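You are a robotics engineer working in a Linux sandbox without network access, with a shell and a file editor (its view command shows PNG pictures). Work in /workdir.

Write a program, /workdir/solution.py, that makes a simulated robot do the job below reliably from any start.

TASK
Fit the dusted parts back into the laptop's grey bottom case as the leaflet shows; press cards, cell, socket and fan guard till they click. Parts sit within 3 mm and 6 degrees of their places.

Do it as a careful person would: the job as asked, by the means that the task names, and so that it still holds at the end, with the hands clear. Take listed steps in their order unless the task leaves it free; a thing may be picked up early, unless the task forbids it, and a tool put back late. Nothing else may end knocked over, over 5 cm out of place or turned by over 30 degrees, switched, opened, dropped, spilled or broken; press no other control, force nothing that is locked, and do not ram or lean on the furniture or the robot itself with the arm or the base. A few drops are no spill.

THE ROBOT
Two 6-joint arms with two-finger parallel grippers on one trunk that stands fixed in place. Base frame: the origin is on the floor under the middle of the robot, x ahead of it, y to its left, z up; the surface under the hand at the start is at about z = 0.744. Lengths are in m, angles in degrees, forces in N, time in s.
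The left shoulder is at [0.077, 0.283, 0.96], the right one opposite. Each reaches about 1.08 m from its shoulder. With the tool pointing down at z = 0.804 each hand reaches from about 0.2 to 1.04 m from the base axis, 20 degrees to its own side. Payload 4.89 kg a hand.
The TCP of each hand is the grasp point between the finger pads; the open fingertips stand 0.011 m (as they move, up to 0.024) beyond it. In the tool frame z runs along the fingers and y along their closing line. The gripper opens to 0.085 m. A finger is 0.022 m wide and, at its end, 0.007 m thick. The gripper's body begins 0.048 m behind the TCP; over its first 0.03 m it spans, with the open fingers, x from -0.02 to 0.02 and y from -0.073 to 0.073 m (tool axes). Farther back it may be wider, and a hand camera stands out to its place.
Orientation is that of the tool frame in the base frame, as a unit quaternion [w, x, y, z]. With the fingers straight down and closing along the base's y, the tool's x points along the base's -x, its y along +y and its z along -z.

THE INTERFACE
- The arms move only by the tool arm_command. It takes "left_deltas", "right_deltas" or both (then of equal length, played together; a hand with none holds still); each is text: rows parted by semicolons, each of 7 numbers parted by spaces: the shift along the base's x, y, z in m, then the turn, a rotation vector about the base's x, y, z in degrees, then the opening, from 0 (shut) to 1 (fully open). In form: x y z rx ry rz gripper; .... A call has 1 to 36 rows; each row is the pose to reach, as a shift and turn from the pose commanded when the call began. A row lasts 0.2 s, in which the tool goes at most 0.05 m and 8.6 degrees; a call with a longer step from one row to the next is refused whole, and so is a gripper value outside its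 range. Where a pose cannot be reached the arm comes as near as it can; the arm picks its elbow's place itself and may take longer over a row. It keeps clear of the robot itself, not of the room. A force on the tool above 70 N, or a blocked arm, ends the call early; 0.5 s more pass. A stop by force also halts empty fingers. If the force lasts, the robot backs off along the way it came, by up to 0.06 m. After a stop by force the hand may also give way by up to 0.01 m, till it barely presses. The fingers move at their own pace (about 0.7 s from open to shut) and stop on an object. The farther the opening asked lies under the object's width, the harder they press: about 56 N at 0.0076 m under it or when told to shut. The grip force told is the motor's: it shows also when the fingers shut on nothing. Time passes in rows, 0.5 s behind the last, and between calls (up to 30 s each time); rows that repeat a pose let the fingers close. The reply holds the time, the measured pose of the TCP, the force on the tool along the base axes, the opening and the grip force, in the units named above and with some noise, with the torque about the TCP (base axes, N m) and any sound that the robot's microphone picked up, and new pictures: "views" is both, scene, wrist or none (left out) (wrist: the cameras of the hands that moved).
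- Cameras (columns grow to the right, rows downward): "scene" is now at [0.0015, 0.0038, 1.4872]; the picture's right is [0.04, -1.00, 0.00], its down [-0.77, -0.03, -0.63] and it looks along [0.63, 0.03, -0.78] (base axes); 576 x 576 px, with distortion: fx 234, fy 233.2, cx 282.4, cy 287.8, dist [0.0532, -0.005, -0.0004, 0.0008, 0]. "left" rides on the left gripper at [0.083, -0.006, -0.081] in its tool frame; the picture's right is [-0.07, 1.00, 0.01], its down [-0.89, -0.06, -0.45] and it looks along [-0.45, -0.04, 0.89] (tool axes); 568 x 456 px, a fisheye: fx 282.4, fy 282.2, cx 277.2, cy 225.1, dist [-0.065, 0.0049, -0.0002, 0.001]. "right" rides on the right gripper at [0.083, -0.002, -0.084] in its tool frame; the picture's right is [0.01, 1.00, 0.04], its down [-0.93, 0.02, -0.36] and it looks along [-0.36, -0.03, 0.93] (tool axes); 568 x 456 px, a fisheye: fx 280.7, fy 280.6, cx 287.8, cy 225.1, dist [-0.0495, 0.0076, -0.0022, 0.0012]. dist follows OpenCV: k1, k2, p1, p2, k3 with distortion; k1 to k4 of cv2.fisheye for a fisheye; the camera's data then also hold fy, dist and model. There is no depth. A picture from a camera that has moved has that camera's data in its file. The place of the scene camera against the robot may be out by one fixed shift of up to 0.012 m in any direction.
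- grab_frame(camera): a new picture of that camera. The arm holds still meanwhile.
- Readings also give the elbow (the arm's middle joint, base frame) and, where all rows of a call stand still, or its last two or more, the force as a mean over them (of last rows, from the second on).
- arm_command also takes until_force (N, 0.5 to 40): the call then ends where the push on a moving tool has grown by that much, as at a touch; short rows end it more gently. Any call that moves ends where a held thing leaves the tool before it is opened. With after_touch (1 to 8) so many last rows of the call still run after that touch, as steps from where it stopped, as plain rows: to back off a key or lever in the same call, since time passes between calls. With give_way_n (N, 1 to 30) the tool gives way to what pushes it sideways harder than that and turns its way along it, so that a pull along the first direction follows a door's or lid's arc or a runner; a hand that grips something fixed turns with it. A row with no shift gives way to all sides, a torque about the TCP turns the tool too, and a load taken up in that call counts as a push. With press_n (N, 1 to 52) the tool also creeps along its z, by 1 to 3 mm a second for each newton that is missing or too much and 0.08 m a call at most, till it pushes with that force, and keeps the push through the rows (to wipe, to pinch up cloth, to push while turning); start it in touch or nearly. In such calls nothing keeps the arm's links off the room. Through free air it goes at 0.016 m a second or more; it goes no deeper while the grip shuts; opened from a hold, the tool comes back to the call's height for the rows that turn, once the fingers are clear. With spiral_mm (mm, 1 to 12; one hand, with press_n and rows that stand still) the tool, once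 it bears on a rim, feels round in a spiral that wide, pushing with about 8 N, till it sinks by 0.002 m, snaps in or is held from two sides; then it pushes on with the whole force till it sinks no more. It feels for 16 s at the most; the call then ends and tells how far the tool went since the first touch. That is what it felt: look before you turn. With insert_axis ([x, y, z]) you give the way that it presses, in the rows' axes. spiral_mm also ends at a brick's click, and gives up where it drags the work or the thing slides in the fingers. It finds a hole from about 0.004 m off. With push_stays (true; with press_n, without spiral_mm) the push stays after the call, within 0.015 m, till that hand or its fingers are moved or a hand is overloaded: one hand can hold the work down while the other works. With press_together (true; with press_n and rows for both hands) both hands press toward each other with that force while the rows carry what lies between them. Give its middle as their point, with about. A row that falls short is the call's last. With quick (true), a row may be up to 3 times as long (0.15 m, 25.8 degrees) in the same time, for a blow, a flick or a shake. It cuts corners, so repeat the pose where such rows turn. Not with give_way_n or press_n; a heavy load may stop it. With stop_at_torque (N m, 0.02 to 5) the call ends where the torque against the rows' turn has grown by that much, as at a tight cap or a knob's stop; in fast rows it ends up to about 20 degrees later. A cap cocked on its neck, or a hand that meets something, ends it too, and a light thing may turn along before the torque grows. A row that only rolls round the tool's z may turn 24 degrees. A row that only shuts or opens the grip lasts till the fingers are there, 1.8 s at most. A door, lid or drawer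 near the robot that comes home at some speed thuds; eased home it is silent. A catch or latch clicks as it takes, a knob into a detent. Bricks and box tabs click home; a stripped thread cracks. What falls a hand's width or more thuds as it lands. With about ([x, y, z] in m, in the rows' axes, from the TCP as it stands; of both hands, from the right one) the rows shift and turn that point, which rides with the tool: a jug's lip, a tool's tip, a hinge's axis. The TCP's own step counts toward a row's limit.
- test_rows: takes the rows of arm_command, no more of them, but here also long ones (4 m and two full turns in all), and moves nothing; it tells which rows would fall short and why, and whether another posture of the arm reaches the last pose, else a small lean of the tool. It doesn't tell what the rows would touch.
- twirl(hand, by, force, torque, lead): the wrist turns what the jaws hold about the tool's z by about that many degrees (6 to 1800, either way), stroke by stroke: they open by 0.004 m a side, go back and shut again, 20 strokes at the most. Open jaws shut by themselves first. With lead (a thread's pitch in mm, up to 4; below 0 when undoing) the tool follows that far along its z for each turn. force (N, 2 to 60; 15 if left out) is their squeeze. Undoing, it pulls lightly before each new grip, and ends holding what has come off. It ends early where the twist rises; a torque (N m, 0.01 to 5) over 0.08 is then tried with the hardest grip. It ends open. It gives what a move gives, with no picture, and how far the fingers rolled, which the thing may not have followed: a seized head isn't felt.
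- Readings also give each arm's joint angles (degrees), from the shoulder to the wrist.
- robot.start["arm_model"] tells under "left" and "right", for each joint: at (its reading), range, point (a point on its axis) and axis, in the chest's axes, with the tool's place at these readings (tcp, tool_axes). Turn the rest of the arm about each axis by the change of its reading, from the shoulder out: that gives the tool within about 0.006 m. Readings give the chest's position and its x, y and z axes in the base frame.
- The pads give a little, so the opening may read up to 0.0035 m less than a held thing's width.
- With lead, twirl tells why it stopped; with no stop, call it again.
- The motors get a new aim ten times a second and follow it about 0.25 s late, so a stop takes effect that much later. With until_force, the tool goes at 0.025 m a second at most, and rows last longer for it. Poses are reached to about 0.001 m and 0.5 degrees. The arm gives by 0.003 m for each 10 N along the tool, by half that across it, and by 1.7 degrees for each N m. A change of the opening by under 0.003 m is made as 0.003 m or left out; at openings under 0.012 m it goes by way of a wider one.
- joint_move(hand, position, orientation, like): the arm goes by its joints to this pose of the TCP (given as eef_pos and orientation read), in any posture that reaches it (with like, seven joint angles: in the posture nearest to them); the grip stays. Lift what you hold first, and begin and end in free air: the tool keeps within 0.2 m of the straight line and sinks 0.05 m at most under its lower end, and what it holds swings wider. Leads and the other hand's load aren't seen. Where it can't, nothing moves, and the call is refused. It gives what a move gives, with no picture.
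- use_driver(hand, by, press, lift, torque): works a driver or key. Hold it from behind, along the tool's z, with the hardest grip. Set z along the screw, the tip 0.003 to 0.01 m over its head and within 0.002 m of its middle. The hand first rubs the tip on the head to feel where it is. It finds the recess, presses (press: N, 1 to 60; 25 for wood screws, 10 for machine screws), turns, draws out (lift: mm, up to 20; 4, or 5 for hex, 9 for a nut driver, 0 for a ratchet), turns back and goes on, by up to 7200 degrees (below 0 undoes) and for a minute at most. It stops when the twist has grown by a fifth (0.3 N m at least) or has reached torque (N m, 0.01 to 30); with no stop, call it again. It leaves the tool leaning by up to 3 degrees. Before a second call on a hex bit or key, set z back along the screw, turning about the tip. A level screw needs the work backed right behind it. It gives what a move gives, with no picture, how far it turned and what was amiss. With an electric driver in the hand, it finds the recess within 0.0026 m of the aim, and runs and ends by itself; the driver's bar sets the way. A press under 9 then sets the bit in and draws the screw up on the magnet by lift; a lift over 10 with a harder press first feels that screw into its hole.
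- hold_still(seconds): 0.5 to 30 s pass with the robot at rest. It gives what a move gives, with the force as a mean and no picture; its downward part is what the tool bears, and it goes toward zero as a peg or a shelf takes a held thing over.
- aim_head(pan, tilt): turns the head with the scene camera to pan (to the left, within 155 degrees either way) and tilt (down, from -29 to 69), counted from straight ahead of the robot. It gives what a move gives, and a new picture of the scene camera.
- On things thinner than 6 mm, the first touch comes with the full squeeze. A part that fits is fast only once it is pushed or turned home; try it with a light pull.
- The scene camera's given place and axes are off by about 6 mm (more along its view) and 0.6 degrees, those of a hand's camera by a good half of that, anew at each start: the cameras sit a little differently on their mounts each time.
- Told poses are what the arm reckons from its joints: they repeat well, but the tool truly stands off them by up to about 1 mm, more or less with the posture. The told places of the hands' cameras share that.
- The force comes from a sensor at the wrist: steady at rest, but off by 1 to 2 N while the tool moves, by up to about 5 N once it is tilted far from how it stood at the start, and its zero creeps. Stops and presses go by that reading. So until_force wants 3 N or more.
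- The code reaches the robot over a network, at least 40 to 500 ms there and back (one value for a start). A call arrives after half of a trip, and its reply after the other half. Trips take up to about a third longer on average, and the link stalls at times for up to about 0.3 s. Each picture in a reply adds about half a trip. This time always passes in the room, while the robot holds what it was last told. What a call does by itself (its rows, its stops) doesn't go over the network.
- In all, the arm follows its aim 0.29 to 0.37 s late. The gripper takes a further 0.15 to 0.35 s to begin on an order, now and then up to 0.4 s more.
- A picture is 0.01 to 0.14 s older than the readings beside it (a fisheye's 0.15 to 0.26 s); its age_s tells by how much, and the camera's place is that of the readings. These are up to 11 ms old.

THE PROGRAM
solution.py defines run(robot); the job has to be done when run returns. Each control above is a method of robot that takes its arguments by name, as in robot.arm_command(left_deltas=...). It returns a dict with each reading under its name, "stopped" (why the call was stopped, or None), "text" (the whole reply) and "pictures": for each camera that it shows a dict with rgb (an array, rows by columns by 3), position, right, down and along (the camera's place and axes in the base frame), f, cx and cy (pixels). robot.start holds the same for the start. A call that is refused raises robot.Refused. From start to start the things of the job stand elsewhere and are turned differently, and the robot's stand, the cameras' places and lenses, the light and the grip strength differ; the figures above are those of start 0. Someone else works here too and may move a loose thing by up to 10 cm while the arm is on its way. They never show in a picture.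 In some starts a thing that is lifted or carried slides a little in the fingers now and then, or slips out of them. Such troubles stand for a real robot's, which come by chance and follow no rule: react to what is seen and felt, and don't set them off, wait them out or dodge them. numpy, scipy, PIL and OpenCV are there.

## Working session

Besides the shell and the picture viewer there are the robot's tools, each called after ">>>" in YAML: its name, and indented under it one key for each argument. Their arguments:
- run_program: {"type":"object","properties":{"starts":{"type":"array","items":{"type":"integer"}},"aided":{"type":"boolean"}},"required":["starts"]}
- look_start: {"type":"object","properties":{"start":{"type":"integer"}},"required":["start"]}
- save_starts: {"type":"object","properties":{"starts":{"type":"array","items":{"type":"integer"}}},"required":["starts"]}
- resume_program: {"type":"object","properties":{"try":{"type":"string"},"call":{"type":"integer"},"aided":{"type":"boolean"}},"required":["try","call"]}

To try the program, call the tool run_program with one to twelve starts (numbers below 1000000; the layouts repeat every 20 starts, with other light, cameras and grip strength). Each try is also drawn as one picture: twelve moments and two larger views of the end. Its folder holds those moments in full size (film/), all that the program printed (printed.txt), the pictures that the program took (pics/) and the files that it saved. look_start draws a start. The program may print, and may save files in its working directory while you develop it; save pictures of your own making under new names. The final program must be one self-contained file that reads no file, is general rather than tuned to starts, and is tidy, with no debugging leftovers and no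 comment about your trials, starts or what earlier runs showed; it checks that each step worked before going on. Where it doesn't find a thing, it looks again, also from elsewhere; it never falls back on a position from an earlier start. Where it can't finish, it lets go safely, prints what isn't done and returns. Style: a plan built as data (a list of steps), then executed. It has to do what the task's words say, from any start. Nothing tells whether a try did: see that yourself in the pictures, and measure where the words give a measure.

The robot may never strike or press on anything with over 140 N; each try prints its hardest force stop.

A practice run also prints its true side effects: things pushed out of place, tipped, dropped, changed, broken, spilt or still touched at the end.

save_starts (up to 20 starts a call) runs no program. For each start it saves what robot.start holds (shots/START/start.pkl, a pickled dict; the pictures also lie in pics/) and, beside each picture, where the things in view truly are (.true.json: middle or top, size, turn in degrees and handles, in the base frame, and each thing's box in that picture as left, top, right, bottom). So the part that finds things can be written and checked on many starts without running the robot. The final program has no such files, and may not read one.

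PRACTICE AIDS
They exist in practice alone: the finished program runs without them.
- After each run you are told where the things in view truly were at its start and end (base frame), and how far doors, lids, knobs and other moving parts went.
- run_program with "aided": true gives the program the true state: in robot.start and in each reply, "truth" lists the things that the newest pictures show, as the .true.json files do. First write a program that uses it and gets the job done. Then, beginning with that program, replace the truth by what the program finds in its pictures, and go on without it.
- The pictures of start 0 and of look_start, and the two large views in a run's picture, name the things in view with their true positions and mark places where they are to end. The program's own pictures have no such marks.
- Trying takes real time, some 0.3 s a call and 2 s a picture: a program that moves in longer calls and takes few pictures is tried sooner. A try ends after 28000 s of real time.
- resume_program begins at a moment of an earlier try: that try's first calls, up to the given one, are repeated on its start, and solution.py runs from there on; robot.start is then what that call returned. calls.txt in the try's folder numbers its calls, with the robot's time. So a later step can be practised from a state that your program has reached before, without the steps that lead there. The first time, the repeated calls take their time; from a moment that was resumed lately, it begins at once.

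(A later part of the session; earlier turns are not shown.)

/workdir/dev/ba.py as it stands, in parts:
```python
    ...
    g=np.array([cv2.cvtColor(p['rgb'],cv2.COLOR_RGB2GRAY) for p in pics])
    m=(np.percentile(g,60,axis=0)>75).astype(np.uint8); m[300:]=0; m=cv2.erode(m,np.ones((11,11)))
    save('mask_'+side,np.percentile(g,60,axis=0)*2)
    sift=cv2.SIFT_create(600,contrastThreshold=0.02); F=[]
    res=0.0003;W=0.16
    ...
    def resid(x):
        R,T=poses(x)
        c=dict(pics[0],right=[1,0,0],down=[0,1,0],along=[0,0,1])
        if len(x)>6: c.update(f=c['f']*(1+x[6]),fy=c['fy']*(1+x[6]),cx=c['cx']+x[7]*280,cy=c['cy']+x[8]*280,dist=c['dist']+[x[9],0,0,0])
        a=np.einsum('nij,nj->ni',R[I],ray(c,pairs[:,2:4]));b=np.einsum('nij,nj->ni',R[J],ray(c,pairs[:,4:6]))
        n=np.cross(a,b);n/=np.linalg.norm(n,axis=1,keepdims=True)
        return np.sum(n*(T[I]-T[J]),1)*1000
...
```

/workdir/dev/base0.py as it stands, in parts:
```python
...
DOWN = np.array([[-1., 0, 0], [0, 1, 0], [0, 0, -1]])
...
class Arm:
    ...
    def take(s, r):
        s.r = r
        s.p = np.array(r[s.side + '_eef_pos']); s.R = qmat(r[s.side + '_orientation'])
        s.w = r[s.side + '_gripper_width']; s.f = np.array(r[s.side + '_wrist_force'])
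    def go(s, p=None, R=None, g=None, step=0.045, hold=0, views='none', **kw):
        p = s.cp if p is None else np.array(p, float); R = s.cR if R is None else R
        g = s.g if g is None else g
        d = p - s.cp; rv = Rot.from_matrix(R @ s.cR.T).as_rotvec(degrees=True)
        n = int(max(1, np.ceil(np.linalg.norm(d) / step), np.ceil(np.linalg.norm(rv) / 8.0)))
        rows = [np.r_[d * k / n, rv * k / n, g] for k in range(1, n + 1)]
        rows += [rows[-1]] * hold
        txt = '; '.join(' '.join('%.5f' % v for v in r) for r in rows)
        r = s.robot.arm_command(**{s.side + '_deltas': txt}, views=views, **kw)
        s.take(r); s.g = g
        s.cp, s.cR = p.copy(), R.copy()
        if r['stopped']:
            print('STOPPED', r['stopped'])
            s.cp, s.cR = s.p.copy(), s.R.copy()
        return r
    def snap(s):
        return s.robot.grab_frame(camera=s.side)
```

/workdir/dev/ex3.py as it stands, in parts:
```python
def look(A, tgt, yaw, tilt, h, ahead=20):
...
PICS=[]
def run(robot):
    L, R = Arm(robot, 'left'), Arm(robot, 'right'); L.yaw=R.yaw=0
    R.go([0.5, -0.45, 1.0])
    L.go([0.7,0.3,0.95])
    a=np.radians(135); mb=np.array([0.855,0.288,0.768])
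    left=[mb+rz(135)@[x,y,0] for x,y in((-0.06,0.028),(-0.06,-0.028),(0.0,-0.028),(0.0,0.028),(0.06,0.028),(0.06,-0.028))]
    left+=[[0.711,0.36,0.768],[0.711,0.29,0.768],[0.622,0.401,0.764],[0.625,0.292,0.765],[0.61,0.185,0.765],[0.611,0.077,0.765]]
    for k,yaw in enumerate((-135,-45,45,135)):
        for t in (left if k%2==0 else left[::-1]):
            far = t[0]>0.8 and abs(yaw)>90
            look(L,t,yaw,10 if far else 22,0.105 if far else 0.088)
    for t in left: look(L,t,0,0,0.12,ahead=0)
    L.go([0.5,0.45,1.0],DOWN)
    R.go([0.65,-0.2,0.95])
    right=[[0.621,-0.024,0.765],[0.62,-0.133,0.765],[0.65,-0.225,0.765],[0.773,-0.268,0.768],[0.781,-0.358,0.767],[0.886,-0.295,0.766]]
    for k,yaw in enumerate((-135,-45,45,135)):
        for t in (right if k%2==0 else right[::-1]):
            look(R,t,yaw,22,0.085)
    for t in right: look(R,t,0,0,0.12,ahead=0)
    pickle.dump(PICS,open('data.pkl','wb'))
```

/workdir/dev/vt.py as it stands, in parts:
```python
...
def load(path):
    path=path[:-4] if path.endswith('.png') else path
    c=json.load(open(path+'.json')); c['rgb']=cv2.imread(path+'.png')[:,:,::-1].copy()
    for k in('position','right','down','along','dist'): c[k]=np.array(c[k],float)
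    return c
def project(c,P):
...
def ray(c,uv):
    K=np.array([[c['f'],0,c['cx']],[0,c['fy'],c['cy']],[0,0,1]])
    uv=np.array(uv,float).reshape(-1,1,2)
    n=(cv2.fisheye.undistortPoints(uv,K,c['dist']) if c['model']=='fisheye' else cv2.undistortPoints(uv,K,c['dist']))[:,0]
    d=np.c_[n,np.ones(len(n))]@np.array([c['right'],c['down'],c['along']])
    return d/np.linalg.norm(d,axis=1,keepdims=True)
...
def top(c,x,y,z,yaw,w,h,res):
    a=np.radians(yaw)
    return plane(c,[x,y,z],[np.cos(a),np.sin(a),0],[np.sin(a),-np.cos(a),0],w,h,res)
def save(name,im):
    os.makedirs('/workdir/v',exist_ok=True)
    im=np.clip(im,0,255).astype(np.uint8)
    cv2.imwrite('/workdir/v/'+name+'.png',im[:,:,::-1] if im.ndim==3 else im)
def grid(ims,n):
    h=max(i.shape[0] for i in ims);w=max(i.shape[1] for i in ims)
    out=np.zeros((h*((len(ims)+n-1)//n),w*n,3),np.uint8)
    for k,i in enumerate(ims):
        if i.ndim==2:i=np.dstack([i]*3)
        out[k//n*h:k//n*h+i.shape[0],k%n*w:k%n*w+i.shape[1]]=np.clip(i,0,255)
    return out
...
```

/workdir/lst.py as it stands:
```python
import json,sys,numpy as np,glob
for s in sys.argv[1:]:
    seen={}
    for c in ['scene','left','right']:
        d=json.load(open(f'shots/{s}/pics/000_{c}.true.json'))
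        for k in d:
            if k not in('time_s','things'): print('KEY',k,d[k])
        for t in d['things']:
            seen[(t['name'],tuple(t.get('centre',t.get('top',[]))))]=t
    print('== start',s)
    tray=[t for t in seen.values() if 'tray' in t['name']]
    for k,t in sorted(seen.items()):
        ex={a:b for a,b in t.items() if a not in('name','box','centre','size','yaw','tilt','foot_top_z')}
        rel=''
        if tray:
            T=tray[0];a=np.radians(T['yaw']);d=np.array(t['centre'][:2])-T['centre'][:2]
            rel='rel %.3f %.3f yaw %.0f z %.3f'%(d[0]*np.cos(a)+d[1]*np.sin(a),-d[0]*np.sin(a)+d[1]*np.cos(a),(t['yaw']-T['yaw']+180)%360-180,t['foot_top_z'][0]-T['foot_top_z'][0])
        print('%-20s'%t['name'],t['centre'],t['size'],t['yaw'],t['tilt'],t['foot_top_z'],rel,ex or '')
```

View /workdir/v/a.png

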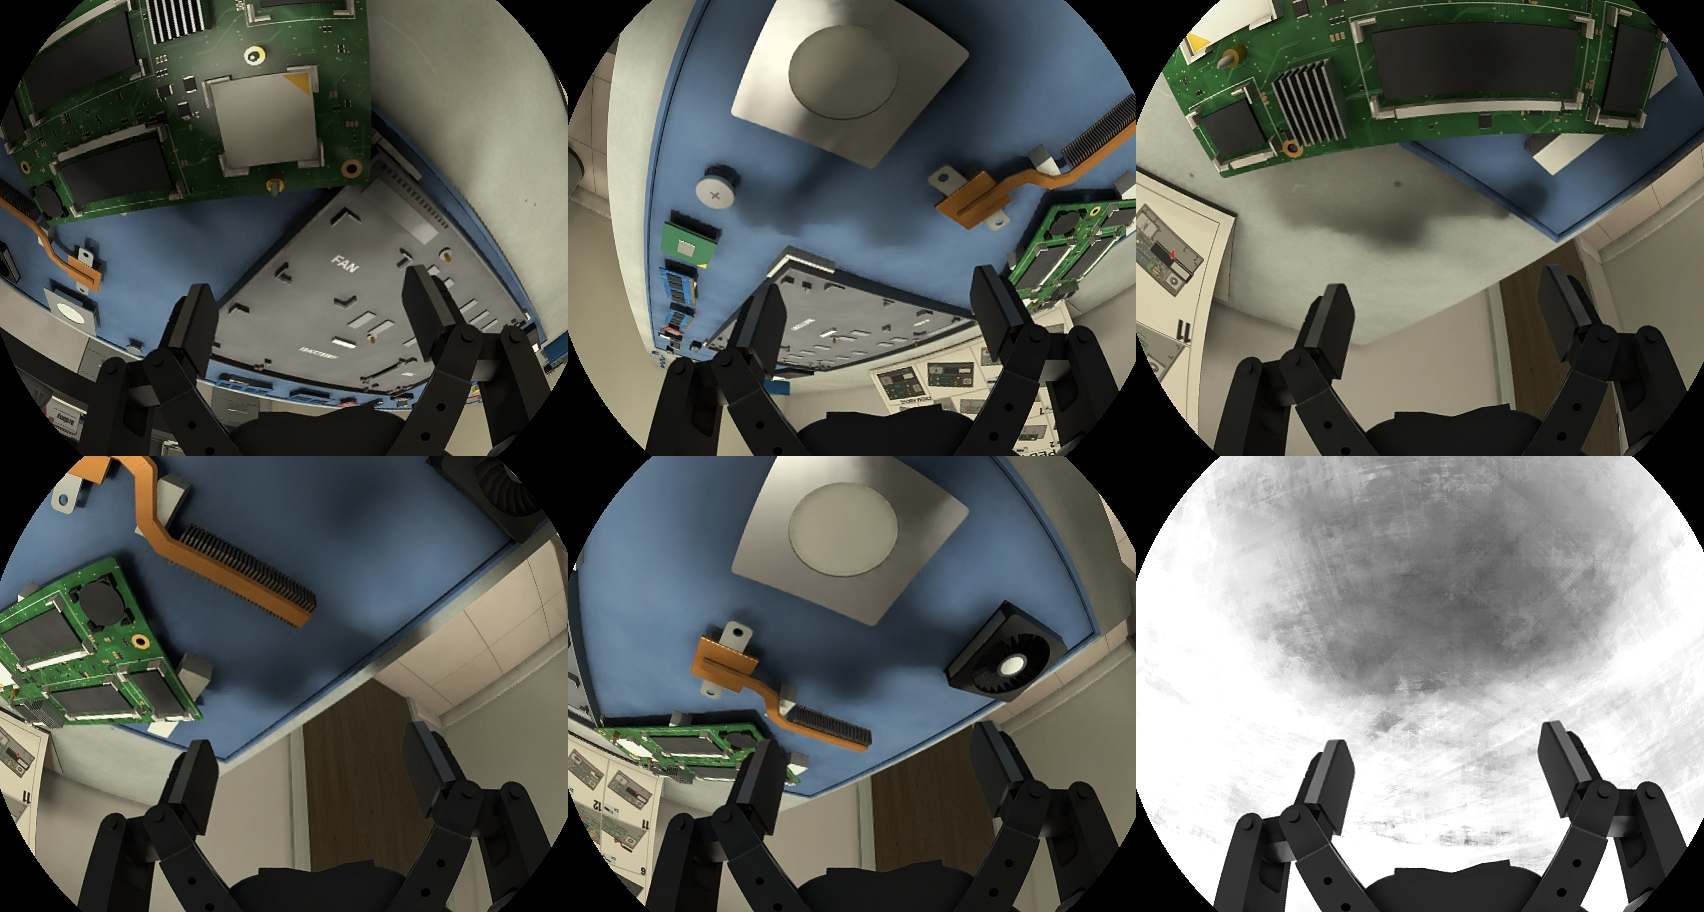

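```bash
cd /workdir/dev && sed -i 's/m=(np.percentile(g,60,axis=0)>75).astype(np.uint8); m\[300:\]=0/m=(np.percentile(g,60,axis=0)>25).astype(np.uint8); m[260:]=0/' ba.py && sed -i 's/SIFT_create(600,contrastThreshold=0.02)/SIFT_create(1500,contrastThreshold=0.01)/' ba.py && time python3 ba.py; grep -n "49\b" ../runs/006_start4/calls.txt | head -2
```

```text
left mount [ 0.08203273 -0.00222504 -0.08101679] [0.00016411 0.00019021 0.00019963]
[0.0827368  0.07922189 0.04624913]
cmd err [0.0133604  0.01258277 0.00029972] [0.08227782 0.14103737 0.08340543]
3889
[ 3.15 -2.97  0.37] [-0.589  0.358 -0.344] [ 0.0038657   0.00189814  0.00267662 -0.00295234] med 2.5400314942072444 0.34936978647059264
[ 3.19 -2.99  0.67] [-0.445  0.237 -0.374] [] med 2.5400314942072444 0.3607762116427729
pair medians std 0.39122037759831224 87
right mount [ 0.08161214  0.00653944 -0.08155806] [0.00020839 0.00017616 0.00016351]
[0.07725038 0.07495207 0.05129626]
cmd err [0.00023766 0.00031739 0.00023756] [0.09474295 0.12094514 0.10784866]
1512
[-2.27  2.   -1.42] [ 0.844 -0.525 -0.026] [ 0.00717595 -0.01400289 -0.02764515 -0.01196123] med 2.1954236801630573 0.1670598762439268
[-1.91  4.85 -1.2 ] [ 0.272  0.258 -0.152] [] med 2.1954236801630573 0.18803740937878372
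pair medians std 0.23783851352178365 28
49:49 48.6 s arm_command
149:149 151.0 s arm_command
real	0m10.312s
user	0m15.432s
sys	0m0.652s
```

```bash
cd /workdir/dev && python3 - <<'E'
s=open('base0.py').read()
s=s.replace("        if r['stopped']:","        if r['stopped'] or np.linalg.norm(s.p-p)>0.004:\n            print(r['text'][:300])")
open('base0.py','w').write(s)
s=open('ex3.py').read()
s=s[:s.index('def run')]+'''def run(robot):
    L, R = Arm(robot, 'left'), Arm(robot, 'right'); L.yaw=R.yaw=0
    mb=np.array([t for t in robot.start['truth'] if 'mainb' in t['name']][0]['centre'])-[0,0,0.005]
    R.go([0.5, -0.45, 1.0])
    for A in (L,R):
        A.go(mb+[0,0,0.15])
        for k in range(4): look(A,mb,0,0,0.14)
        for yaw in range(-140,141,20): look(A,mb,yaw,0,0.14)
        for ah in (-5,10,30): look(A,mb,0,0,0.14,ah)
        for dy in (-0.06,0.06): look(A,mb+[0,dy,0],0,0,0.14); PICS[-1]['tgt']=mb
        for h in (0.18,0.24): look(A,mb,0,0,h)
        for t in (20,10,-10,-20): look(A,mb,0,t,0.17,20+t)
        r=A.go([1.05,0.4 if A is L else -0.4,1.15],DOWN); print(r['text'],r['stopped'],r.keys())
        A.go([0.5,0.55 if A is L else -0.5,1.0],DOWN)
    pickle.dump(PICS,open('data.pkl','wb'))
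'''
open('ex4.py','w').write(s)
E
cat base0.py ex4.py > ../solution.py; cd ..; python3 lst.py 7 | grep mainb
```

```text
dusted mainboard     [0.82, 0.325, 0.775] [0.19, 0.11, 0.015] 98.0 0 [0.768, 0.783]  
```

>>> run_program:
  starts: [7]
  aided: true

```text
start 7: the program ran to its end; ended at 95 s after 127 calls; force stops 0; side effects: none; picture: runs/007_start7/film.png
truly, at the start (base frame, m): dusted mainboard middle [0.82, 0.325, 0.775], turned 98.0 degrees; laptop processor middle [0.682, 0.122, 0.764], turned 76.0 degrees; laptop fan middle [0.695, 0.327, 0.759], turned -102.0 degrees; laptop battery middle [0.926, -0.313, 0.76], turned -84.0 degrees; laptop disk middle [0.811, -0.319, 0.768], turned -176.0 degrees; laptop speaker middle [0.715, -0.403, 0.76], turned -47.0 degrees; laptop speaker middle [0.677, -0.282, 0.76], turned 13.0 degrees; port board middle [0.805, -0.397, 0.767], turned 74.0 degrees; steel fan guard middle [0.699, 0.25, 0.764], turned -94.0 degrees; laptop memory card middle [0.676, 0.033, 0.764], turned 88.0 degrees; laptop memory card middle [0.68, -0.06, 0.764], turned -87.0 degrees; wireless card middle [0.67, -0.139, 0.764], turned -99.0 degrees; flash card middle [0.672, -0.209, 0.764], turned -67.0 degrees; clock cell middle [0.678, 0.178, 0.764], turned -79.0 degrees; charging socket middle [0.65, -0.365, 0.76], turned 130.0 degrees; blue plug middle [0.66, -0.521, 0.753], turned -38.0 degrees
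truly, at the end (base frame, m): dusted mainboard middle [0.82, 0.325, 0.775], turned 98.0 degrees; laptop processor middle [0.682, 0.122, 0.764], turned 76.0 degrees; laptop fan middle [0.695, 0.327, 0.759], turned -102.0 degrees; laptop battery middle [0.926, -0.313, 0.76], turned -84.0 degrees; laptop disk middle [0.811, -0.319, 0.768], turned -176.0 degrees; laptop speaker middle [0.715, -0.403, 0.76], turned -47.0 degrees; laptop speaker middle [0.677, -0.282, 0.76], turned 13.0 degrees; port board middle [0.805, -0.397, 0.767], turned 74.0 degrees; steel fan guard middle [0.699, 0.25, 0.764], turned -94.0 degrees; laptop memory card middle [0.676, 0.033, 0.764], turned 88.0 degrees; laptop memory card middle [0.68, -0.06, 0.764], turned -87.0 degrees; wireless card middle [0.67, -0.139, 0.764], turned -99.0 degrees; flash card middle [0.672, -0.209, 0.764], turned -67.0 degrees; clock cell middle [0.678, 0.178, 0.764], turned -79.0 degrees; charging socket middle [0.65, -0.365, 0.76], turned 130.0 degrees; blue plug middle [0.66, -0.521, 0.753], turned -38.0 degrees
.2]
left_elbow: [0.043, 0
STOPPED None
time_s: 88.1
left_eef_pos: [0.5004, 0.5504, 0.9994]
left_orientation: [-0.001, 0.0, 1.0, 0.002]
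left_wrist_force: [-0.3, 0.4, 0.1]
left_torque: [-0.04, -0.05, -0.01]
left_gripper_width: 0.0851
left_finger_force: 0.2
left_joint angles: [-33.3, -3.4, 0.0, 114.8, 111.4, 90.3, -33.2]
left_elbow: [0.0421
STOPPED None
time_s: 89.0
left_eef_pos: [0.5004, 0.5504, 0.9994]
left_orientation: [-0.001, 0.0, 1.0, 0.002]
left_wrist_force: [0.2, 0.8, 0.1]
left_torque: [-0.1, 0.03, 0.0]
left_gripper_width: 0.0851
left_finger_force: 0.0
left_joint angles: [-33.3, -3.4, 0.0, 114.8, 111.4, 90.3, -33.2]
left_elbow: [0.0429, 0.4
STOPPED None
time_s: 91.2
left_eef_pos: [0.5004, 0.5498, 0.9994]
left_orientation: [-0.001, 0.0, 1.0, 0.003]
left_wrist_force: [-0.5, -0.5, 0.4]
left_torque: [0.07, -0.06, 0.0]
left_gripper_width: 0.0851
left_finger_force: 0.1
left_joint angles: [-33.3, -3.4, 0.0, 114.8, 111.4, 90.3, -33.2]
left_elbow: [0.0429, 
STOPPED None
time_s: 91.2
left_eef_pos: [0.5004, 0.5498, 0.9994]
left_orientation: [-0.001, 0.0, 1.0, 0.003]
left_wrist_force: [-0.5, -0.5, 0.4]
left_torque: [0.07, -0.06, 0.0]
left_gripper_width: 0.0851
left_finger_force: 0.1
left_joint angles: [-33.3, -3.4, 0.0, 114.8, 111.4, 90.3, -33.2]
left_elbow: [0.0429, 0.4, 1.3841]
right_eef_pos: [0.87, -0.0325, 0.9918]
right_orientation: [0.029, -0.004, 0.999, 0.022]
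right_wrist_force: [-0.3, 0.2, 0.0]
right_torque: [-0.03, -0.05, -0.02]
right_gripper_width: 0.0851
right_finger_force: 0.0
right_joint angles: [16.6, 68.1, 0.0, 5.9, 77.8, 88.5, 16.2]
right_elbow: [0.436, -0.3011, 1.119]
right hand out of reach, approached as far as the arm can: row 7 (row 7: joint 3 at its end (1 is at the shoulder); short by 0.034 m and 1.0 degrees)
right joints allow a turn about the tool's z of: [150.0, -190.0]
chest position: [0.0, -0.0001, 0.9601]
chest axes: [[1.0, -0.0002, 0.0], [0.0002, 1.0, 0.0002], [0.0, -0.0002, 1.0]]
head pan, tilt: [-2.5, 43.7] None dict_keys(['stopped', 'text', 'time_s', 'left_eef_pos', 'left_orientation', 'left_wrist_force', 'left_torque', 'left_gripper_width', 'left_finger_force', 'left_joint angles', 'left_elbow', 'right_eef_pos', 'right_orientation', 'right_wrist_force', 'right_torque', 'right_gripper_width', 'right_finger_force', 'right_joint angles', 'right_elbow', 'right hand out of reach, approached as far as the arm can', "right joints allow a turn about the tool's z of", 'chest position', 'chest axes', 'head pan, tilt', 'truth', 'pictures'])
```

```bash
cd /workdir/dev && cat > sfm.py <<'E'
from vt import *
import pickle,sys
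from scipy.spatial.transform import Rotation as Rot
from scipy.optimize import least_squares
import scipy.sparse as sp
np.set_printoptions(precision=2,suppress=True,linewidth=200)
def camR(c):
    M=np.array([c['right'],c['down'],c['along']]).T
    u,_,v=np.linalg.svd(M);return u@v
def matches(pics,res=0.0004,W=0.24,near=0.07,cap=150):
    m=np.zeros(pics[0]['rgb'].shape[:2],np.uint8); m[3:255,20:-20]=255
    sift=cv2.SIFT_create(1500,contrastThreshold=0.01,enable_precise_upscale=True); F=[]
    for p in pics:
        t=p['tgt'];im=top(p,t[0],t[1],t[2],0,W,W,res); mk=top(dict(p,rgb=m),t[0],t[1],t[2],0,W,W,res)
        k,d=sift.detectAndCompute(cv2.cvtColor(im,cv2.COLOR_RGB2GRAY),mk)
        xy=(np.array([a.pt for a in k])-(im.shape[0]-1)/2)*res
        X=np.c_[t[0]+xy[:,0],t[1]-xy[:,1],np.full(len(k),t[2])]
        F.append((X,d,project(p,X)))
    pairs=[]
    for i in range(len(pics)):
        for j in range(i):
            if np.linalg.norm(np.subtract(pics[i]['tgt'],pics[j]['tgt']))>near: continue
            ms=cv2.BFMatcher().knnMatch(F[i][1],F[j][1],k=2)
            g=[a for a,b in ms if a.distance<0.65*b.distance and np.linalg.norm(F[i][0][a.queryIdx]-F[j][0][a.trainIdx])<0.014]
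            for a in sorted(g,key=lambda a:a.distance)[:cap]: pairs.append((i,j,*F[i][2][a.queryIdx],*F[j][2][a.trainIdx]))
    return np.array(pairs)
def solve(pics,pairs,sig_t=0.4,sig_r=0.1,usetool=False):
    I=pairs[:,0].astype(int);J=pairs[:,1].astype(int);n=len(pics)
    Rs=np.array([camR(p) for p in pics]);Ts=np.array([p['position'] for p in pics])
    c=dict(pics[0],right=[1,0,0],down=[0,1,0],along=[0,0,1]); ra,rb=ray(c,pairs[:,2:4]),ray(c,pairs[:,4:6])
    def poses(x):
        R=Rs@Rot.from_rotvec(x[3:6],degrees=True).as_matrix();T=Ts+Rs@x[:3]/1000
        if len(x)>6:
            e=x[6:].reshape(n,6); R=Rot.from_rotvec(e[:,3:],degrees=True).as_matrix()@R; T=T+e[:,:3]/1000
        return R,T
    def epi(x):
        R,T=poses(x)
        a=np.einsum('nij,nj->ni',R[I],ra);b=np.einsum('nij,nj->ni',R[J],rb)
        nn=np.cross(a,b);nn/=np.linalg.norm(nn,axis=1,keepdims=True)+1e-9
        return np.sum(nn*(T[I]-T[J]),1)*1000*(np.linalg.norm(Ts[I]-Ts[J],axis=1)>0.012)
    s=least_squares(epi,np.zeros(6),loss='soft_l1',f_scale=0.2)
    print('mount',s.x,'med',np.median(np.abs(s.fun)))
    x=np.r_[s.x,np.zeros(6*n)]; pr=np.r_[np.full(6,1e-3),np.tile([1/sig_t]*3+[1/sig_r]*3,n)]
    for it in range(8):
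        r=epi(x); Jm=np.zeros((len(r),len(x)),np.float32)
        for k in range(len(x)):
            d=x.copy();d[k]+=1e-3;Jm[:,k]=(epi(d)-r)/1e-3
        w=1/(1+(r/(0.3 if it<3 else 0.12))**2)/0.25**2
        x=x-np.linalg.solve((Jm.T*w)@Jm+np.diag(pr**2),Jm.T@(w*r)+pr**2*x)
    print('mount',x[:6],'med',np.median(np.abs(epi(x))))
    R,T=poses(x)
    return x,[dict(p,position=t,right=r[:,0],down=r[:,1],along=r[:,2]) for p,r,t in zip(pics,R,T)]
if __name__=='__main__':
    P=[p for p in pickle.load(open('../runs/007_start7/data.pkl','rb')) if p['side']=='left']
    pairs=matches(P,cap=60);print(len(pairs))
    x,out=solve(P,pairs); pickle.dump(out,open('cal7.pkl','wb'))
    mr=Rot.from_matrix([p['cR'].T@camR(p) for p in P]).mean(); mp=np.mean([p['cR'].T@(p['position']-p['cp']) for p in P],0)
    for p,e in zip(P,x[6:].reshape(-1,6)):
        print('%4d %3d'%(p['yaw'],p['tilt']),e,'| cam-cmd',(p['position']-p['cp']-p['cR']@mp)*1000,Rot.from_matrix(camR(p)@(p['cR']@mr.as_matrix()).T).as_rotvec(degrees=True),'| tool-cmd',(p['p']-p['cp'])*1000,Rot.from_matrix(p['R']@p['cR'].T).as_rotvec(degrees=True))
E
time python3 sfm.py
```

```text
9599
mount [ 0.64 -1.67  6.08  0.06 -0.09  0.1 ] med 0.2761651629676108
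mount [ 0.87 -2.32  7.32 -0.03 -0.09 -0.22] med 0.12230647495105651
   0   0 [ 0.11 -0.    0.19 -0.04  0.03 -0.03] | cam-cmd [-0.33  0.24  0.03] [-0.09  0.02  0.  ] | tool-cmd [-0.54  0.2  -0.2 ] [0. 0. 0.]
   0   0 [-0.03 -0.04  0.02 -0.02  0.01 -0.01] | cam-cmd [-0.43  0.24  0.13] [-0.09  0.    0.  ] | tool-cmd [-0.64  0.2   0.1 ] [0. 0. 0.]
   0   0 [-0.07  0.01 -0.04 -0.03  0.01 -0.01] | cam-cmd [-0.43  0.24  0.13] [-0.09  0.01  0.  ] | tool-cmd [-0.64  0.2   0.1 ] [0. 0. 0.]
   0   0 [-0.05 -0.01 -0.04 -0.02  0.01 -0.03] | cam-cmd [-0.43  0.24  0.13] [-0.09  0.01  0.  ] | tool-cmd [-0.64  0.2   0.1 ] [0. 0. 0.]
-140   0 [ 0.4  -0.03  0.22  0.    0.02  0.01] | cam-cmd [-0.82  0.51  0.33] [-0.23 -0.2   0.14] | tool-cmd [-0.42  0.16  0.4 ] [-0.22 -0.08  0.24]
-120   0 [-0.26 -0.1   0.14  0.02 -0.02  0.02] | cam-cmd [ 0.38 -0.05 -0.27] [-0.2  -0.11 -0.14] | tool-cmd [ 0.26 -0.15 -0.2 ] [-0.16  0.04 -0.1 ]
-100   0 [-0.23  0.02  0.    0.02  0.04  0.11] | cam-cmd [ 0.01 -0.06 -0.57] [-0.16 -0.2   0.02] | tool-cmd [ 0.23  0.05 -0.3 ] [-0.09 -0.07  0.02]
 -80   0 [-0.2  -0.34  0.02 -0.03 -0.01  0.05] | cam-cmd [-0.23  0.36  0.03] [-0.12 -0.19 -0.03] | tool-cmd [-0.2   0.36 -0.  ] [-0.07 -0.09 -0.02]
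 -60   0 [-0.07 -0.16 -0.06 -0.02  0.04  0.07] | cam-cmd [-0.75 -0.11  0.03] [-0.08 -0.19  0.1 ] | tool-cmd [-0.49 -0.05  0.3 ] [-0.06 -0.1   0.1 ]
 -40   0 [-0.18  0.12  0.01  0.    0.02  0.1 ] | cam-cmd [-0.31  0.06  0.03] [-0.01 -0.18  0.15] | tool-cmd [-0.22  0.53  0.2 ] [ 0.07 -0.15  0.23]
 -20   0 [ 0.2   0.05  0.04 -0.04 -0.03  0.06] | cam-cmd [-0.31  0.44  0.23] [ 0.05 -0.16 -0.08] | tool-cmd [-0.08  0.6   0.6 ] [ 0.09 -0.13 -0.04]
   0   0 [-0.19 -0.04  0.02 -0.04 -0.03  0.04] | cam-cmd [0.07 0.34 0.23] [ 0.08 -0.1  -0.08] | tool-cmd [0.06 0.2  0.4 ] [ 0.11 -0.11  0.  ]
  20   0 [-0.    0.    0.26 -0.01  0.01  0.05] | cam-cmd [-0.32 -0.57  0.33] [ 0.08 -0.06  0.12] | tool-cmd [-0.54 -0.22  0.5 ] [ 0.13 -0.09  0.15]
  40   0 [-0.12 -0.04 -0.08  0.01 -0.01  0.04] | cam-cmd [0.02 0.29 0.23] [ 0.05  0.06 -0.18] | tool-cmd [0.12 0.14 0.2 ] [ 0.22  0.08 -0.12]
  60   0 [ 0.22  0.04 -0.2   0.02 -0.02  0.01] | cam-cmd [ 0.22 -0.45 -0.17] [ 0.03  0.   -0.01] | tool-cmd [ 0.54 -0.25 -0.1 ] [0.1  0.06 0.  ]
  80   0 [-0.16  0.05  0.05  0.04  0.07 -0.15] | cam-cmd [-0.11 -0.04 -0.17] [-0.03 -0.01 -0.06] | tool-cmd [ 0.07 -0.15  0.2 ] [ 0.16 -0.01  0.02]
 100   0 [-0.08  0.14  0.36  0.03 -0.    0.  ] | cam-cmd [ 0.53  0.24 -0.27] [-0.03  0.06  0.09] | tool-cmd [ 0.4   0.34 -0.2 ] [0.07 0.09 0.14]
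 120   0 [-0.06 -0.22  0.08 -0.03 -0.01  0.01] | cam-cmd [ 0.25 -0.09 -0.37] [-0.09  0.04 -0.12] | tool-cmd [ 0.29 -0.25 -0.3 ] [ 0.06  0.1  -0.1 ]
 140   0 [0.18 0.11 0.87 0.01 0.04 0.02] | cam-cmd [ 0.21  0.34 -0.27] [-0.13  0.09  0.08] | tool-cmd [0.02 0.37 0.4 ] [0.08 0.22 0.12]
   0   0 [-0.33  0.17  0.1   0.01  0.08 -0.11] | cam-cmd [0.66 0.24 0.33] [-0.1   0.15 -0.06] | tool-cmd [0.45 0.1  0.1 ] [0.   0.23 0.  ]
   0   0 [-0.05  0.34 -0.98 -0.   -0.02 -0.05] | cam-cmd [-0.3  -0.16  0.03] [-0.12  0.1   0.02] | tool-cmd [-0.31 -0.4  -0.  ] [0.   0.11 0.  ]
   0   0 [ 0.1   0.27 -0.12 -0.02 -0.01 -0.03] | cam-cmd [ 0.24 -0.26 -0.07] [-0.12  0.12 -0.  ] | tool-cmd [-0.07 -0.3  -0.2 ] [0.   0.11 0.  ]
   0   0 [ 0.31  0.06  0.05  0.06 -0.07 -0.02] | cam-cmd [0.17 0.14 0.03] [-0.11  0.17 -0.02] | tool-cmd [ 0.06 -0.1  -0.1 ] [0.   0.23 0.  ]
   0   0 [-0.14  0.04  0.07 -0.1   0.07 -0.02] | cam-cmd [ 0.87  0.34 -0.27] [-0.11  0.13 -0.01] | tool-cmd [ 0.46  0.1  -0.  ] [-0.11  0.11  0.  ]
   0   0 [-0.01 -0.25 -0.35 -0.02  0.02 -0.03] | cam-cmd [0.43 0.34 0.43] [-0.1   0.11 -0.02] | tool-cmd [0.21 0.1  0.2 ] [0.   0.11 0.  ]
   0   0 [ 0.24  0.08 -1.04  0.05 -0.01  0.04] | cam-cmd [0.27 0.04 0.33] [-0.11  0.14  0.  ] | tool-cmd [-0.05  0.1   0.5 ] [0.   0.11 0.  ]
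   0  20 [ 0.21  0.17 -0.7   0.    0.08 -0.01] | cam-cmd [-0.12  0.54 -0.22] [-0.08 -0.11  0.  ] | tool-cmd [ 0.11  0.6  -0.03] [ 0.   -0.04  0.  ]
   0  10 [ 0.05 -0.12 -0.1   0.05  0.05  0.02] | cam-cmd [-0.05  0.14 -0.22] [-0.23  0.   -0.01] | tool-cmd [-0.03 -0.2  -0.36] [-0.23  0.02 -0.02]
   0 -10 [-0.13 -0.1   0.32  0.13 -0.01 -0.13] | cam-cmd [ 0.82  0.14 -0.08] [-0.21  0.02  0.05] | tool-cmd [ 0.58  0.3  -0.33] [-0.1  -0.02  0.12]
   0 -20 [ 0.35 -0.23  0.91 -0.01 -0.08 -0.02] | cam-cmd [ 0.38  0.14 -0.35] [-0.12  0.01  0.04] | tool-cmd [ 0.35  0.2  -0.56] [0.   0.04 0.  ]
real	0m12.586s
user	0m15.852s
sys	0m0.737s
```

```bash
cd /workdir/dev && cat > sfm2.py <<'E'
from sfm import *
P0=[p for p in pickle.load(open('../runs/007_start7/data.pkl','rb')) if p['side']=='left'][3:]
P=pickle.load(open('cal7.pkl','rb'))[3:]
res=0.0003;W=0.22;t=P[0]['tgt'].copy()
m=np.zeros(P[0]['rgb'].shape[:2],np.uint8); m[6:255,30:-30]=255
def hp(p,z):
    g=cv2.cvtColor(top(p,t[0],t[1],z,0,W,W,res),cv2.COLOR_RGB2GRAY).astype(np.float32)
    g=cv2.GaussianBlur(g,(0,0),1.0); g=g-cv2.GaussianBlur(g,(0,0),6); g=g/np.sqrt(cv2.GaussianBlur(g*g,(0,0),10)+9)
    return np.clip(128+35*g,0,255).astype(np.uint8)
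zs=np.arange(0.762,0.776,0.0005); sc=[np.mean((hp(P[4],z)-128.)*(hp(P[12],z)-128.)) for z in zs]; z=zs[np.argmax(sc)];print(z)
H=[hp(p,z) for p in P];save('a',grid([H[0],H[3]],2))
pts=cv2.goodFeaturesToTrack(H[0],600,0.05,9,blockSize=7,mask=top(dict(P[0],rgb=m),t[0],t[1],z,0,W,W,res))
obs=[];n0=(H[0].shape[0]-1)/2
def w3(q): return np.c_[t[0]+(q[:,0]-n0)*res,t[1]-(q[:,1]-n0)*res,np.full(len(q),z)]
for i,h in enumerate(H):
    q,st,err=cv2.calcOpticalFlowPyrLK(H[0],h,pts,None,winSize=(19,19),maxLevel=0)
    uv=project(P[i],w3(q[:,0]))
    for k in range(len(q)):
        a=cv2.getRectSubPix(H[0],(19,19),tuple(map(float,pts[k,0])));b=cv2.getRectSubPix(h,(19,19),tuple(map(float,q[k,0])))
        if st[k] and np.linalg.norm(q[k]-pts[k])<4 and 6<uv[k,1]<255 and np.corrcoef(a.ravel(),b.ravel())[0,1]>0.9: obs.append((i,k,*uv[k]))
obs=np.array(obs);cnt=np.bincount(obs[:,1].astype(int),minlength=len(pts));keep=np.where(cnt>=14)[0];obs=obs[np.isin(obs[:,1],keep)]
I=obs[:,0].astype(int);K=np.searchsorted(keep,obs[:,1]);X0=w3(pts[keep,0]);print(len(keep),len(obs),np.bincount(I))
Rs=np.array([camR(p) for p in P0]);Ts=np.array([p['position'] for p in P0]);n=len(P)
def f(x,st,sr,si):
    e=x[11:11+6*n].reshape(n,6);X=X0+x[11+6*n:].reshape(-1,3)/1000
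    R=Rot.from_rotvec(e[:,3:],degrees=True).as_matrix()@Rs@Rot.from_rotvec(x[3:6],degrees=True).as_matrix();T=Ts+Rs@x[:3]/1000+e[:,:3]/1000
    c=P[0];c=dict(c,position=np.zeros(3),right=[1,0,0],down=[0,1,0],along=[0,0,1],f=c['f']+x[6],fy=c['fy']+x[6]+x[10],cx=c['cx']+x[7],cy=c['cy']+x[8],dist=c['dist']+[x[9]/100,0,0,0])
    r=project(c,np.einsum('nji,nj->ni',R[I],X[K]-T[I]))-obs[:,2:]
    return np.r_[r.ravel()/0.15,(e/[st,st,st,sr,sr,sr]).ravel(),x[6:11]/si]
N=11+6*n+3*len(X0);S=sp.lil_matrix((2*len(I)+6*n+5,N));S[:,:11]=1
for o in range(len(I)): S[2*o:2*o+2,11+6*I[o]:17+6*I[o]]=1;S[2*o:2*o+2,11+6*n+3*K[o]:14+6*n+3*K[o]]=1
for k in range(6*n):S[2*len(I)+k,11+k]=1
from scipy.optimize._numdiff import approx_derivative,group_columns
S=S.tocsr();G=group_columns(S)
for a in((1e-3,1e-3,1e-3),(1e-3,1e-3,100),(.2,.04,1e-3),(.2,.04,100)):
    x=np.zeros(N)
    for it in range(8):
        r=f(x,*a);Jm=approx_derivative(f,x,method='2-point',abs_step=1e-4,sparsity=(S,G),args=a)
        w=np.ones(len(r))
        if it>2:w[:2*len(I)]=1/(1+(r[:2*len(I)]/2)**2)
        A=(Jm.T@sp.diags(w)@Jm).toarray();x-=np.linalg.solve(A,Jm.T@(w*r))
    print(a,x[:6],x[6:11],'med px',np.median(np.abs(r[:2*len(I)]))*.15,'z',np.median(X0[:,2]+x[11+6*n:].reshape(-1,3)[:,2]/1000),'\n   sd',np.sqrt(np.diag(np.linalg.inv(A)))[:11])
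for p,e in zip(P,x[11:11+6*n].reshape(-1,6)): print(p['yaw'],p['tilt'],e)
E
time python3 sfm2.py
```

```text
0.7684999999999993
78 1392 [78 34 31 26 26 45 63 75 75 75 67 45 40 34 37 34 49 76 58 60 58 70 30 34 51 73 48]
(0.001, 0.001, 0.001) [ 0.54 -1.51  5.82  0.07 -0.06  0.12] [ 0.  0. -0. -0. -0.] med px 0.2206310291924183 z 0.7694434400931509 
   sd [0.02 0.03 0.04 0.01 0.01 0.01 0.   0.   0.   0.   0.  ]
(0.001, 0.001, 100) [ 0.58 -1.55  6.01  0.22  0.12  0.15] [-0.1   1.   -0.87 -0.04 -0.4 ] med px 0.21719296080125616 z 0.7694342553511909 
   sd [0.02 0.03 0.09 0.03 0.03 0.01 0.14 0.16 0.17 0.03 0.05]
(0.2, 0.04, 0.001) [ 0.73 -1.74  5.88  0.05 -0.06 -0.17] [-0.  0.  0. -0. -0.] med px 0.08037701658717822 z 0.7688206024331014 
   sd [0.1  0.22 0.44 0.03 0.04 0.07 0.   0.   0.   0.   0.  ]
(0.2, 0.04, 100) [ 0.8  -1.66  6.09  0.16  0.05 -0.17] [ 0.01  0.66 -0.42 -0.04 -0.45] med px 0.0780068939002092 z 0.7687953756785737 
   sd [0.1  0.23 0.46 0.07 0.06 0.07 0.43 0.22 0.33 0.08 0.1 ]
0 0 [-0.05 -0.05 -0.14 -0.01  0.01 -0.02]
-140 0 [ 0.31 -0.03  0.18 -0.02 -0.02 -0.1 ]
-120 0 [-0.17 -0.06 -0.1   0.02  0.03  0.03]
-100 0 [-0.18 -0.03 -0.06  0.02  0.02  0.04]
-80 0 [-0.19 -0.4   0.03 -0.01  0.02  0.05]
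-60 0 [-0.14 -0.17 -0.15  0.    0.02  0.06]
-40 0 [-0.15  0.15 -0.06  0.01  0.03  0.08]
-20 0 [ 0.25 -0.    0.03 -0.02  0.    0.03]
0 0 [-0.18 -0.12 -0.04 -0.01 -0.    0.05]
20 0 [-0.03 -0.04  0.17 -0.01  0.01  0.08]
40 0 [-0.05 -0.05 -0.26  0.01  0.01  0.05]
60 0 [ 0.24  0.12 -0.15 -0.02 -0.01  0.03]
80 0 [-0.21  0.05 -0.03  0.02  0.02 -0.1 ]
100 0 [-0.03  0.08  0.43  0.04  0.    0.04]
120 0 [ 0.03 -0.23  0.07 -0.03 -0.02  0.06]
140 0 [ 0.16  0.13  0.81 -0.    0.01  0.03]
0 0 [ 0.02  0.25 -0.2  -0.01  0.   -0.13]
0 0 [ 0.15  0.25 -1.18  0.01 -0.02 -0.06]
0 0 [-0.19  0.28 -0.14 -0.03 -0.   -0.  ]
0 0 [ 0.25 -0.23  0.18 -0.02 -0.03 -0.01]
0 0 [-0.25  0.27  0.16 -0.01  0.02 -0.03]
0 0 [-0.07 -0.33 -0.19 -0.01  0.01 -0.02]
0 0 [ 0.15  0.18 -0.36  0.04 -0.02 -0.  ]
0 20 [ 0.14  0.13 -0.37  0.01  0.04 -0.01]
0 10 [ 0.    0.1   0.01 -0.01  0.01 -0.01]
0 -10 [-0.17 -0.09  0.36  0.11  0.01 -0.1 ]
0 -20 [ 0.35 -0.14  0.98 -0.03 -0.06 -0.05]
numpy/lib/_function_base_impl.py:3065: RuntimeWarning: invalid value encountered in divide
  c /= stddev[:, None]
numpy/lib/_function_base_impl.py:3066: RuntimeWarning: invalid value encountered in divide
  c /= stddev[None, :]

real	0m5.814s
user	0m6.027s
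sys	0m0.789s
```

```bash
cd /workdir/dev && python3 - <<'E'
s=open('ex3.py').read()
s=s[:s.index('def run')]+'''def shot(A,tgt,tag):
    r = A.snap()
    pic = dict(r['pictures'][A.side]); pic.update(side=A.side, p=A.p, R=A.R, cp=A.cp, cR=A.cR, tgt=tgt, yaw=tag, tilt=0, joints=A.r[A.side+'_joint angles'])
    PICS.append(pic)
def run(robot):
    L, R = Arm(robot, 'left'), Arm(robot, 'right'); L.yaw=R.yaw=0
    mb=np.array([t for t in robot.start['truth'] if 'mainb' in t['name']][0]['centre'])-[0,0,0.005]
    R.go([0.5, -0.45, 1.0])
    A=L
    p0=mb+[0.03,0,0.058]
    A.go(p0,hold=5); shot(A,mb,'0')
    seq=[(5,0,0),(10,0,0),(15,0,0),(20,0,0),(25,0,0),(30,0,0),(60,0,0),(30,0,0),(25,0,0),(20,0,0),(15,0,0),(10,0,0),(5,0,0),(0,0,0),(0,10,0),(0,20,0),(0,10,0),(0,0,0),(0,0,10),(0,0,20),(0,0,40),(0,0,20),(0,0,10),(0,0,0),(.3,0,0),(.6,0,0),(.9,0,0),(.9,.3,0),(.9,.6,0),(.9,.9,0),(.9,.9,-.3),(.9,.9,-.6),(.6,.6,-.6),(.3,.3,-.6),(0,0,0)]
    for d in seq:
        A.go(p0+np.array(d)/1000); shot(A,mb,str(d))
        A.take(robot.hold_still(seconds=0.6)); shot(A,mb,'  later')
    pickle.dump(PICS,open('data.pkl','wb'))
'''
open('ex5.py','w').write(s)
s=open('sfm2.py').read()
s+='''
X=X0+x[11+6*n:].reshape(-1,3)/1000
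pickle.dump((x[:6],X,pts[keep],H[0],z),open('map7.pkl','wb'))
'''
s=s.replace("((1e-3,1e-3,1e-3),(1e-3,1e-3,100),(.2,.04,1e-3),(.2,.04,100))","((.2,.04,1e-3),)")
open('sfm2b.py','w').write(s)
E
cat base0.py ex5.py > ../solution.py; python3 sfm2b.py >/dev/null 2>&1
```

```text
(no output)
```

>>> run_program:
  starts: [7]
  aided: true

```text
start 7: the program ran to its end; ended at 80 s after 143 calls; force stops 0; side effects: none; picture: runs/008_start7/film.png
truly, at the start (base frame, m): dusted mainboard middle [0.82, 0.325, 0.775], turned 98.0 degrees; laptop processor middle [0.682, 0.122, 0.764], turned 76.0 degrees; laptop fan middle [0.695, 0.327, 0.759], turned -102.0 degrees; laptop battery middle [0.926, -0.313, 0.76], turned -84.0 degrees; laptop disk middle [0.811, -0.319, 0.768], turned -176.0 degrees; laptop speaker middle [0.715, -0.403, 0.76], turned -47.0 degrees; laptop speaker middle [0.677, -0.282, 0.76], turned 13.0 degrees; port board middle [0.805, -0.397, 0.767], turned 74.0 degrees; steel fan guard middle [0.699, 0.25, 0.764], turned -94.0 degrees; laptop memory card middle [0.676, 0.033, 0.764], turned 88.0 degrees; laptop memory card middle [0.68, -0.06, 0.764], turned -87.0 degrees; wireless card middle [0.67, -0.139, 0.764], turned -99.0 degrees; flash card middle [0.672, -0.209, 0.764], turned -67.0 degrees; clock cell middle [0.678, 0.178, 0.764], turned -79.0 degrees; charging socket middle [0.65, -0.365, 0.76], turned 130.0 degrees; blue plug middle [0.66, -0.521, 0.753], turned -38.0 degrees
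truly, at the end (base frame, m): dusted mainboard middle [0.82, 0.325, 0.775], turned 98.0 degrees; laptop processor middle [0.682, 0.122, 0.764], turned 76.0 degrees; laptop fan middle [0.695, 0.327, 0.759], turned -102.0 degrees; laptop battery middle [0.926, -0.313, 0.76], turned -84.0 degrees; laptop disk middle [0.811, -0.319, 0.768], turned -176.0 degrees; laptop speaker middle [0.715, -0.403, 0.76], turned -47.0 degrees; laptop speaker middle [0.677, -0.282, 0.76], turned 13.0 degrees; port board middle [0.805, -0.397, 0.767], turned 74.0 degrees; steel fan guard middle [0.699, 0.25, 0.764], turned -94.0 degrees; laptop memory card middle [0.676, 0.033, 0.764], turned 88.0 degrees; laptop memory card middle [0.68, -0.06, 0.764], turned -87.0 degrees; wireless card middle [0.67, -0.139, 0.764], turned -99.0 degrees; flash card middle [0.672, -0.209, 0.764], turned -67.0 degrees; clock cell middle [0.678, 0.178, 0.764], turned -79.0 degrees; charging socket middle [0.65, -0.365, 0.76], turned 130.0 degrees; blue plug middle [0.66, -0.521, 0.753], turned -38.0 degrees
```

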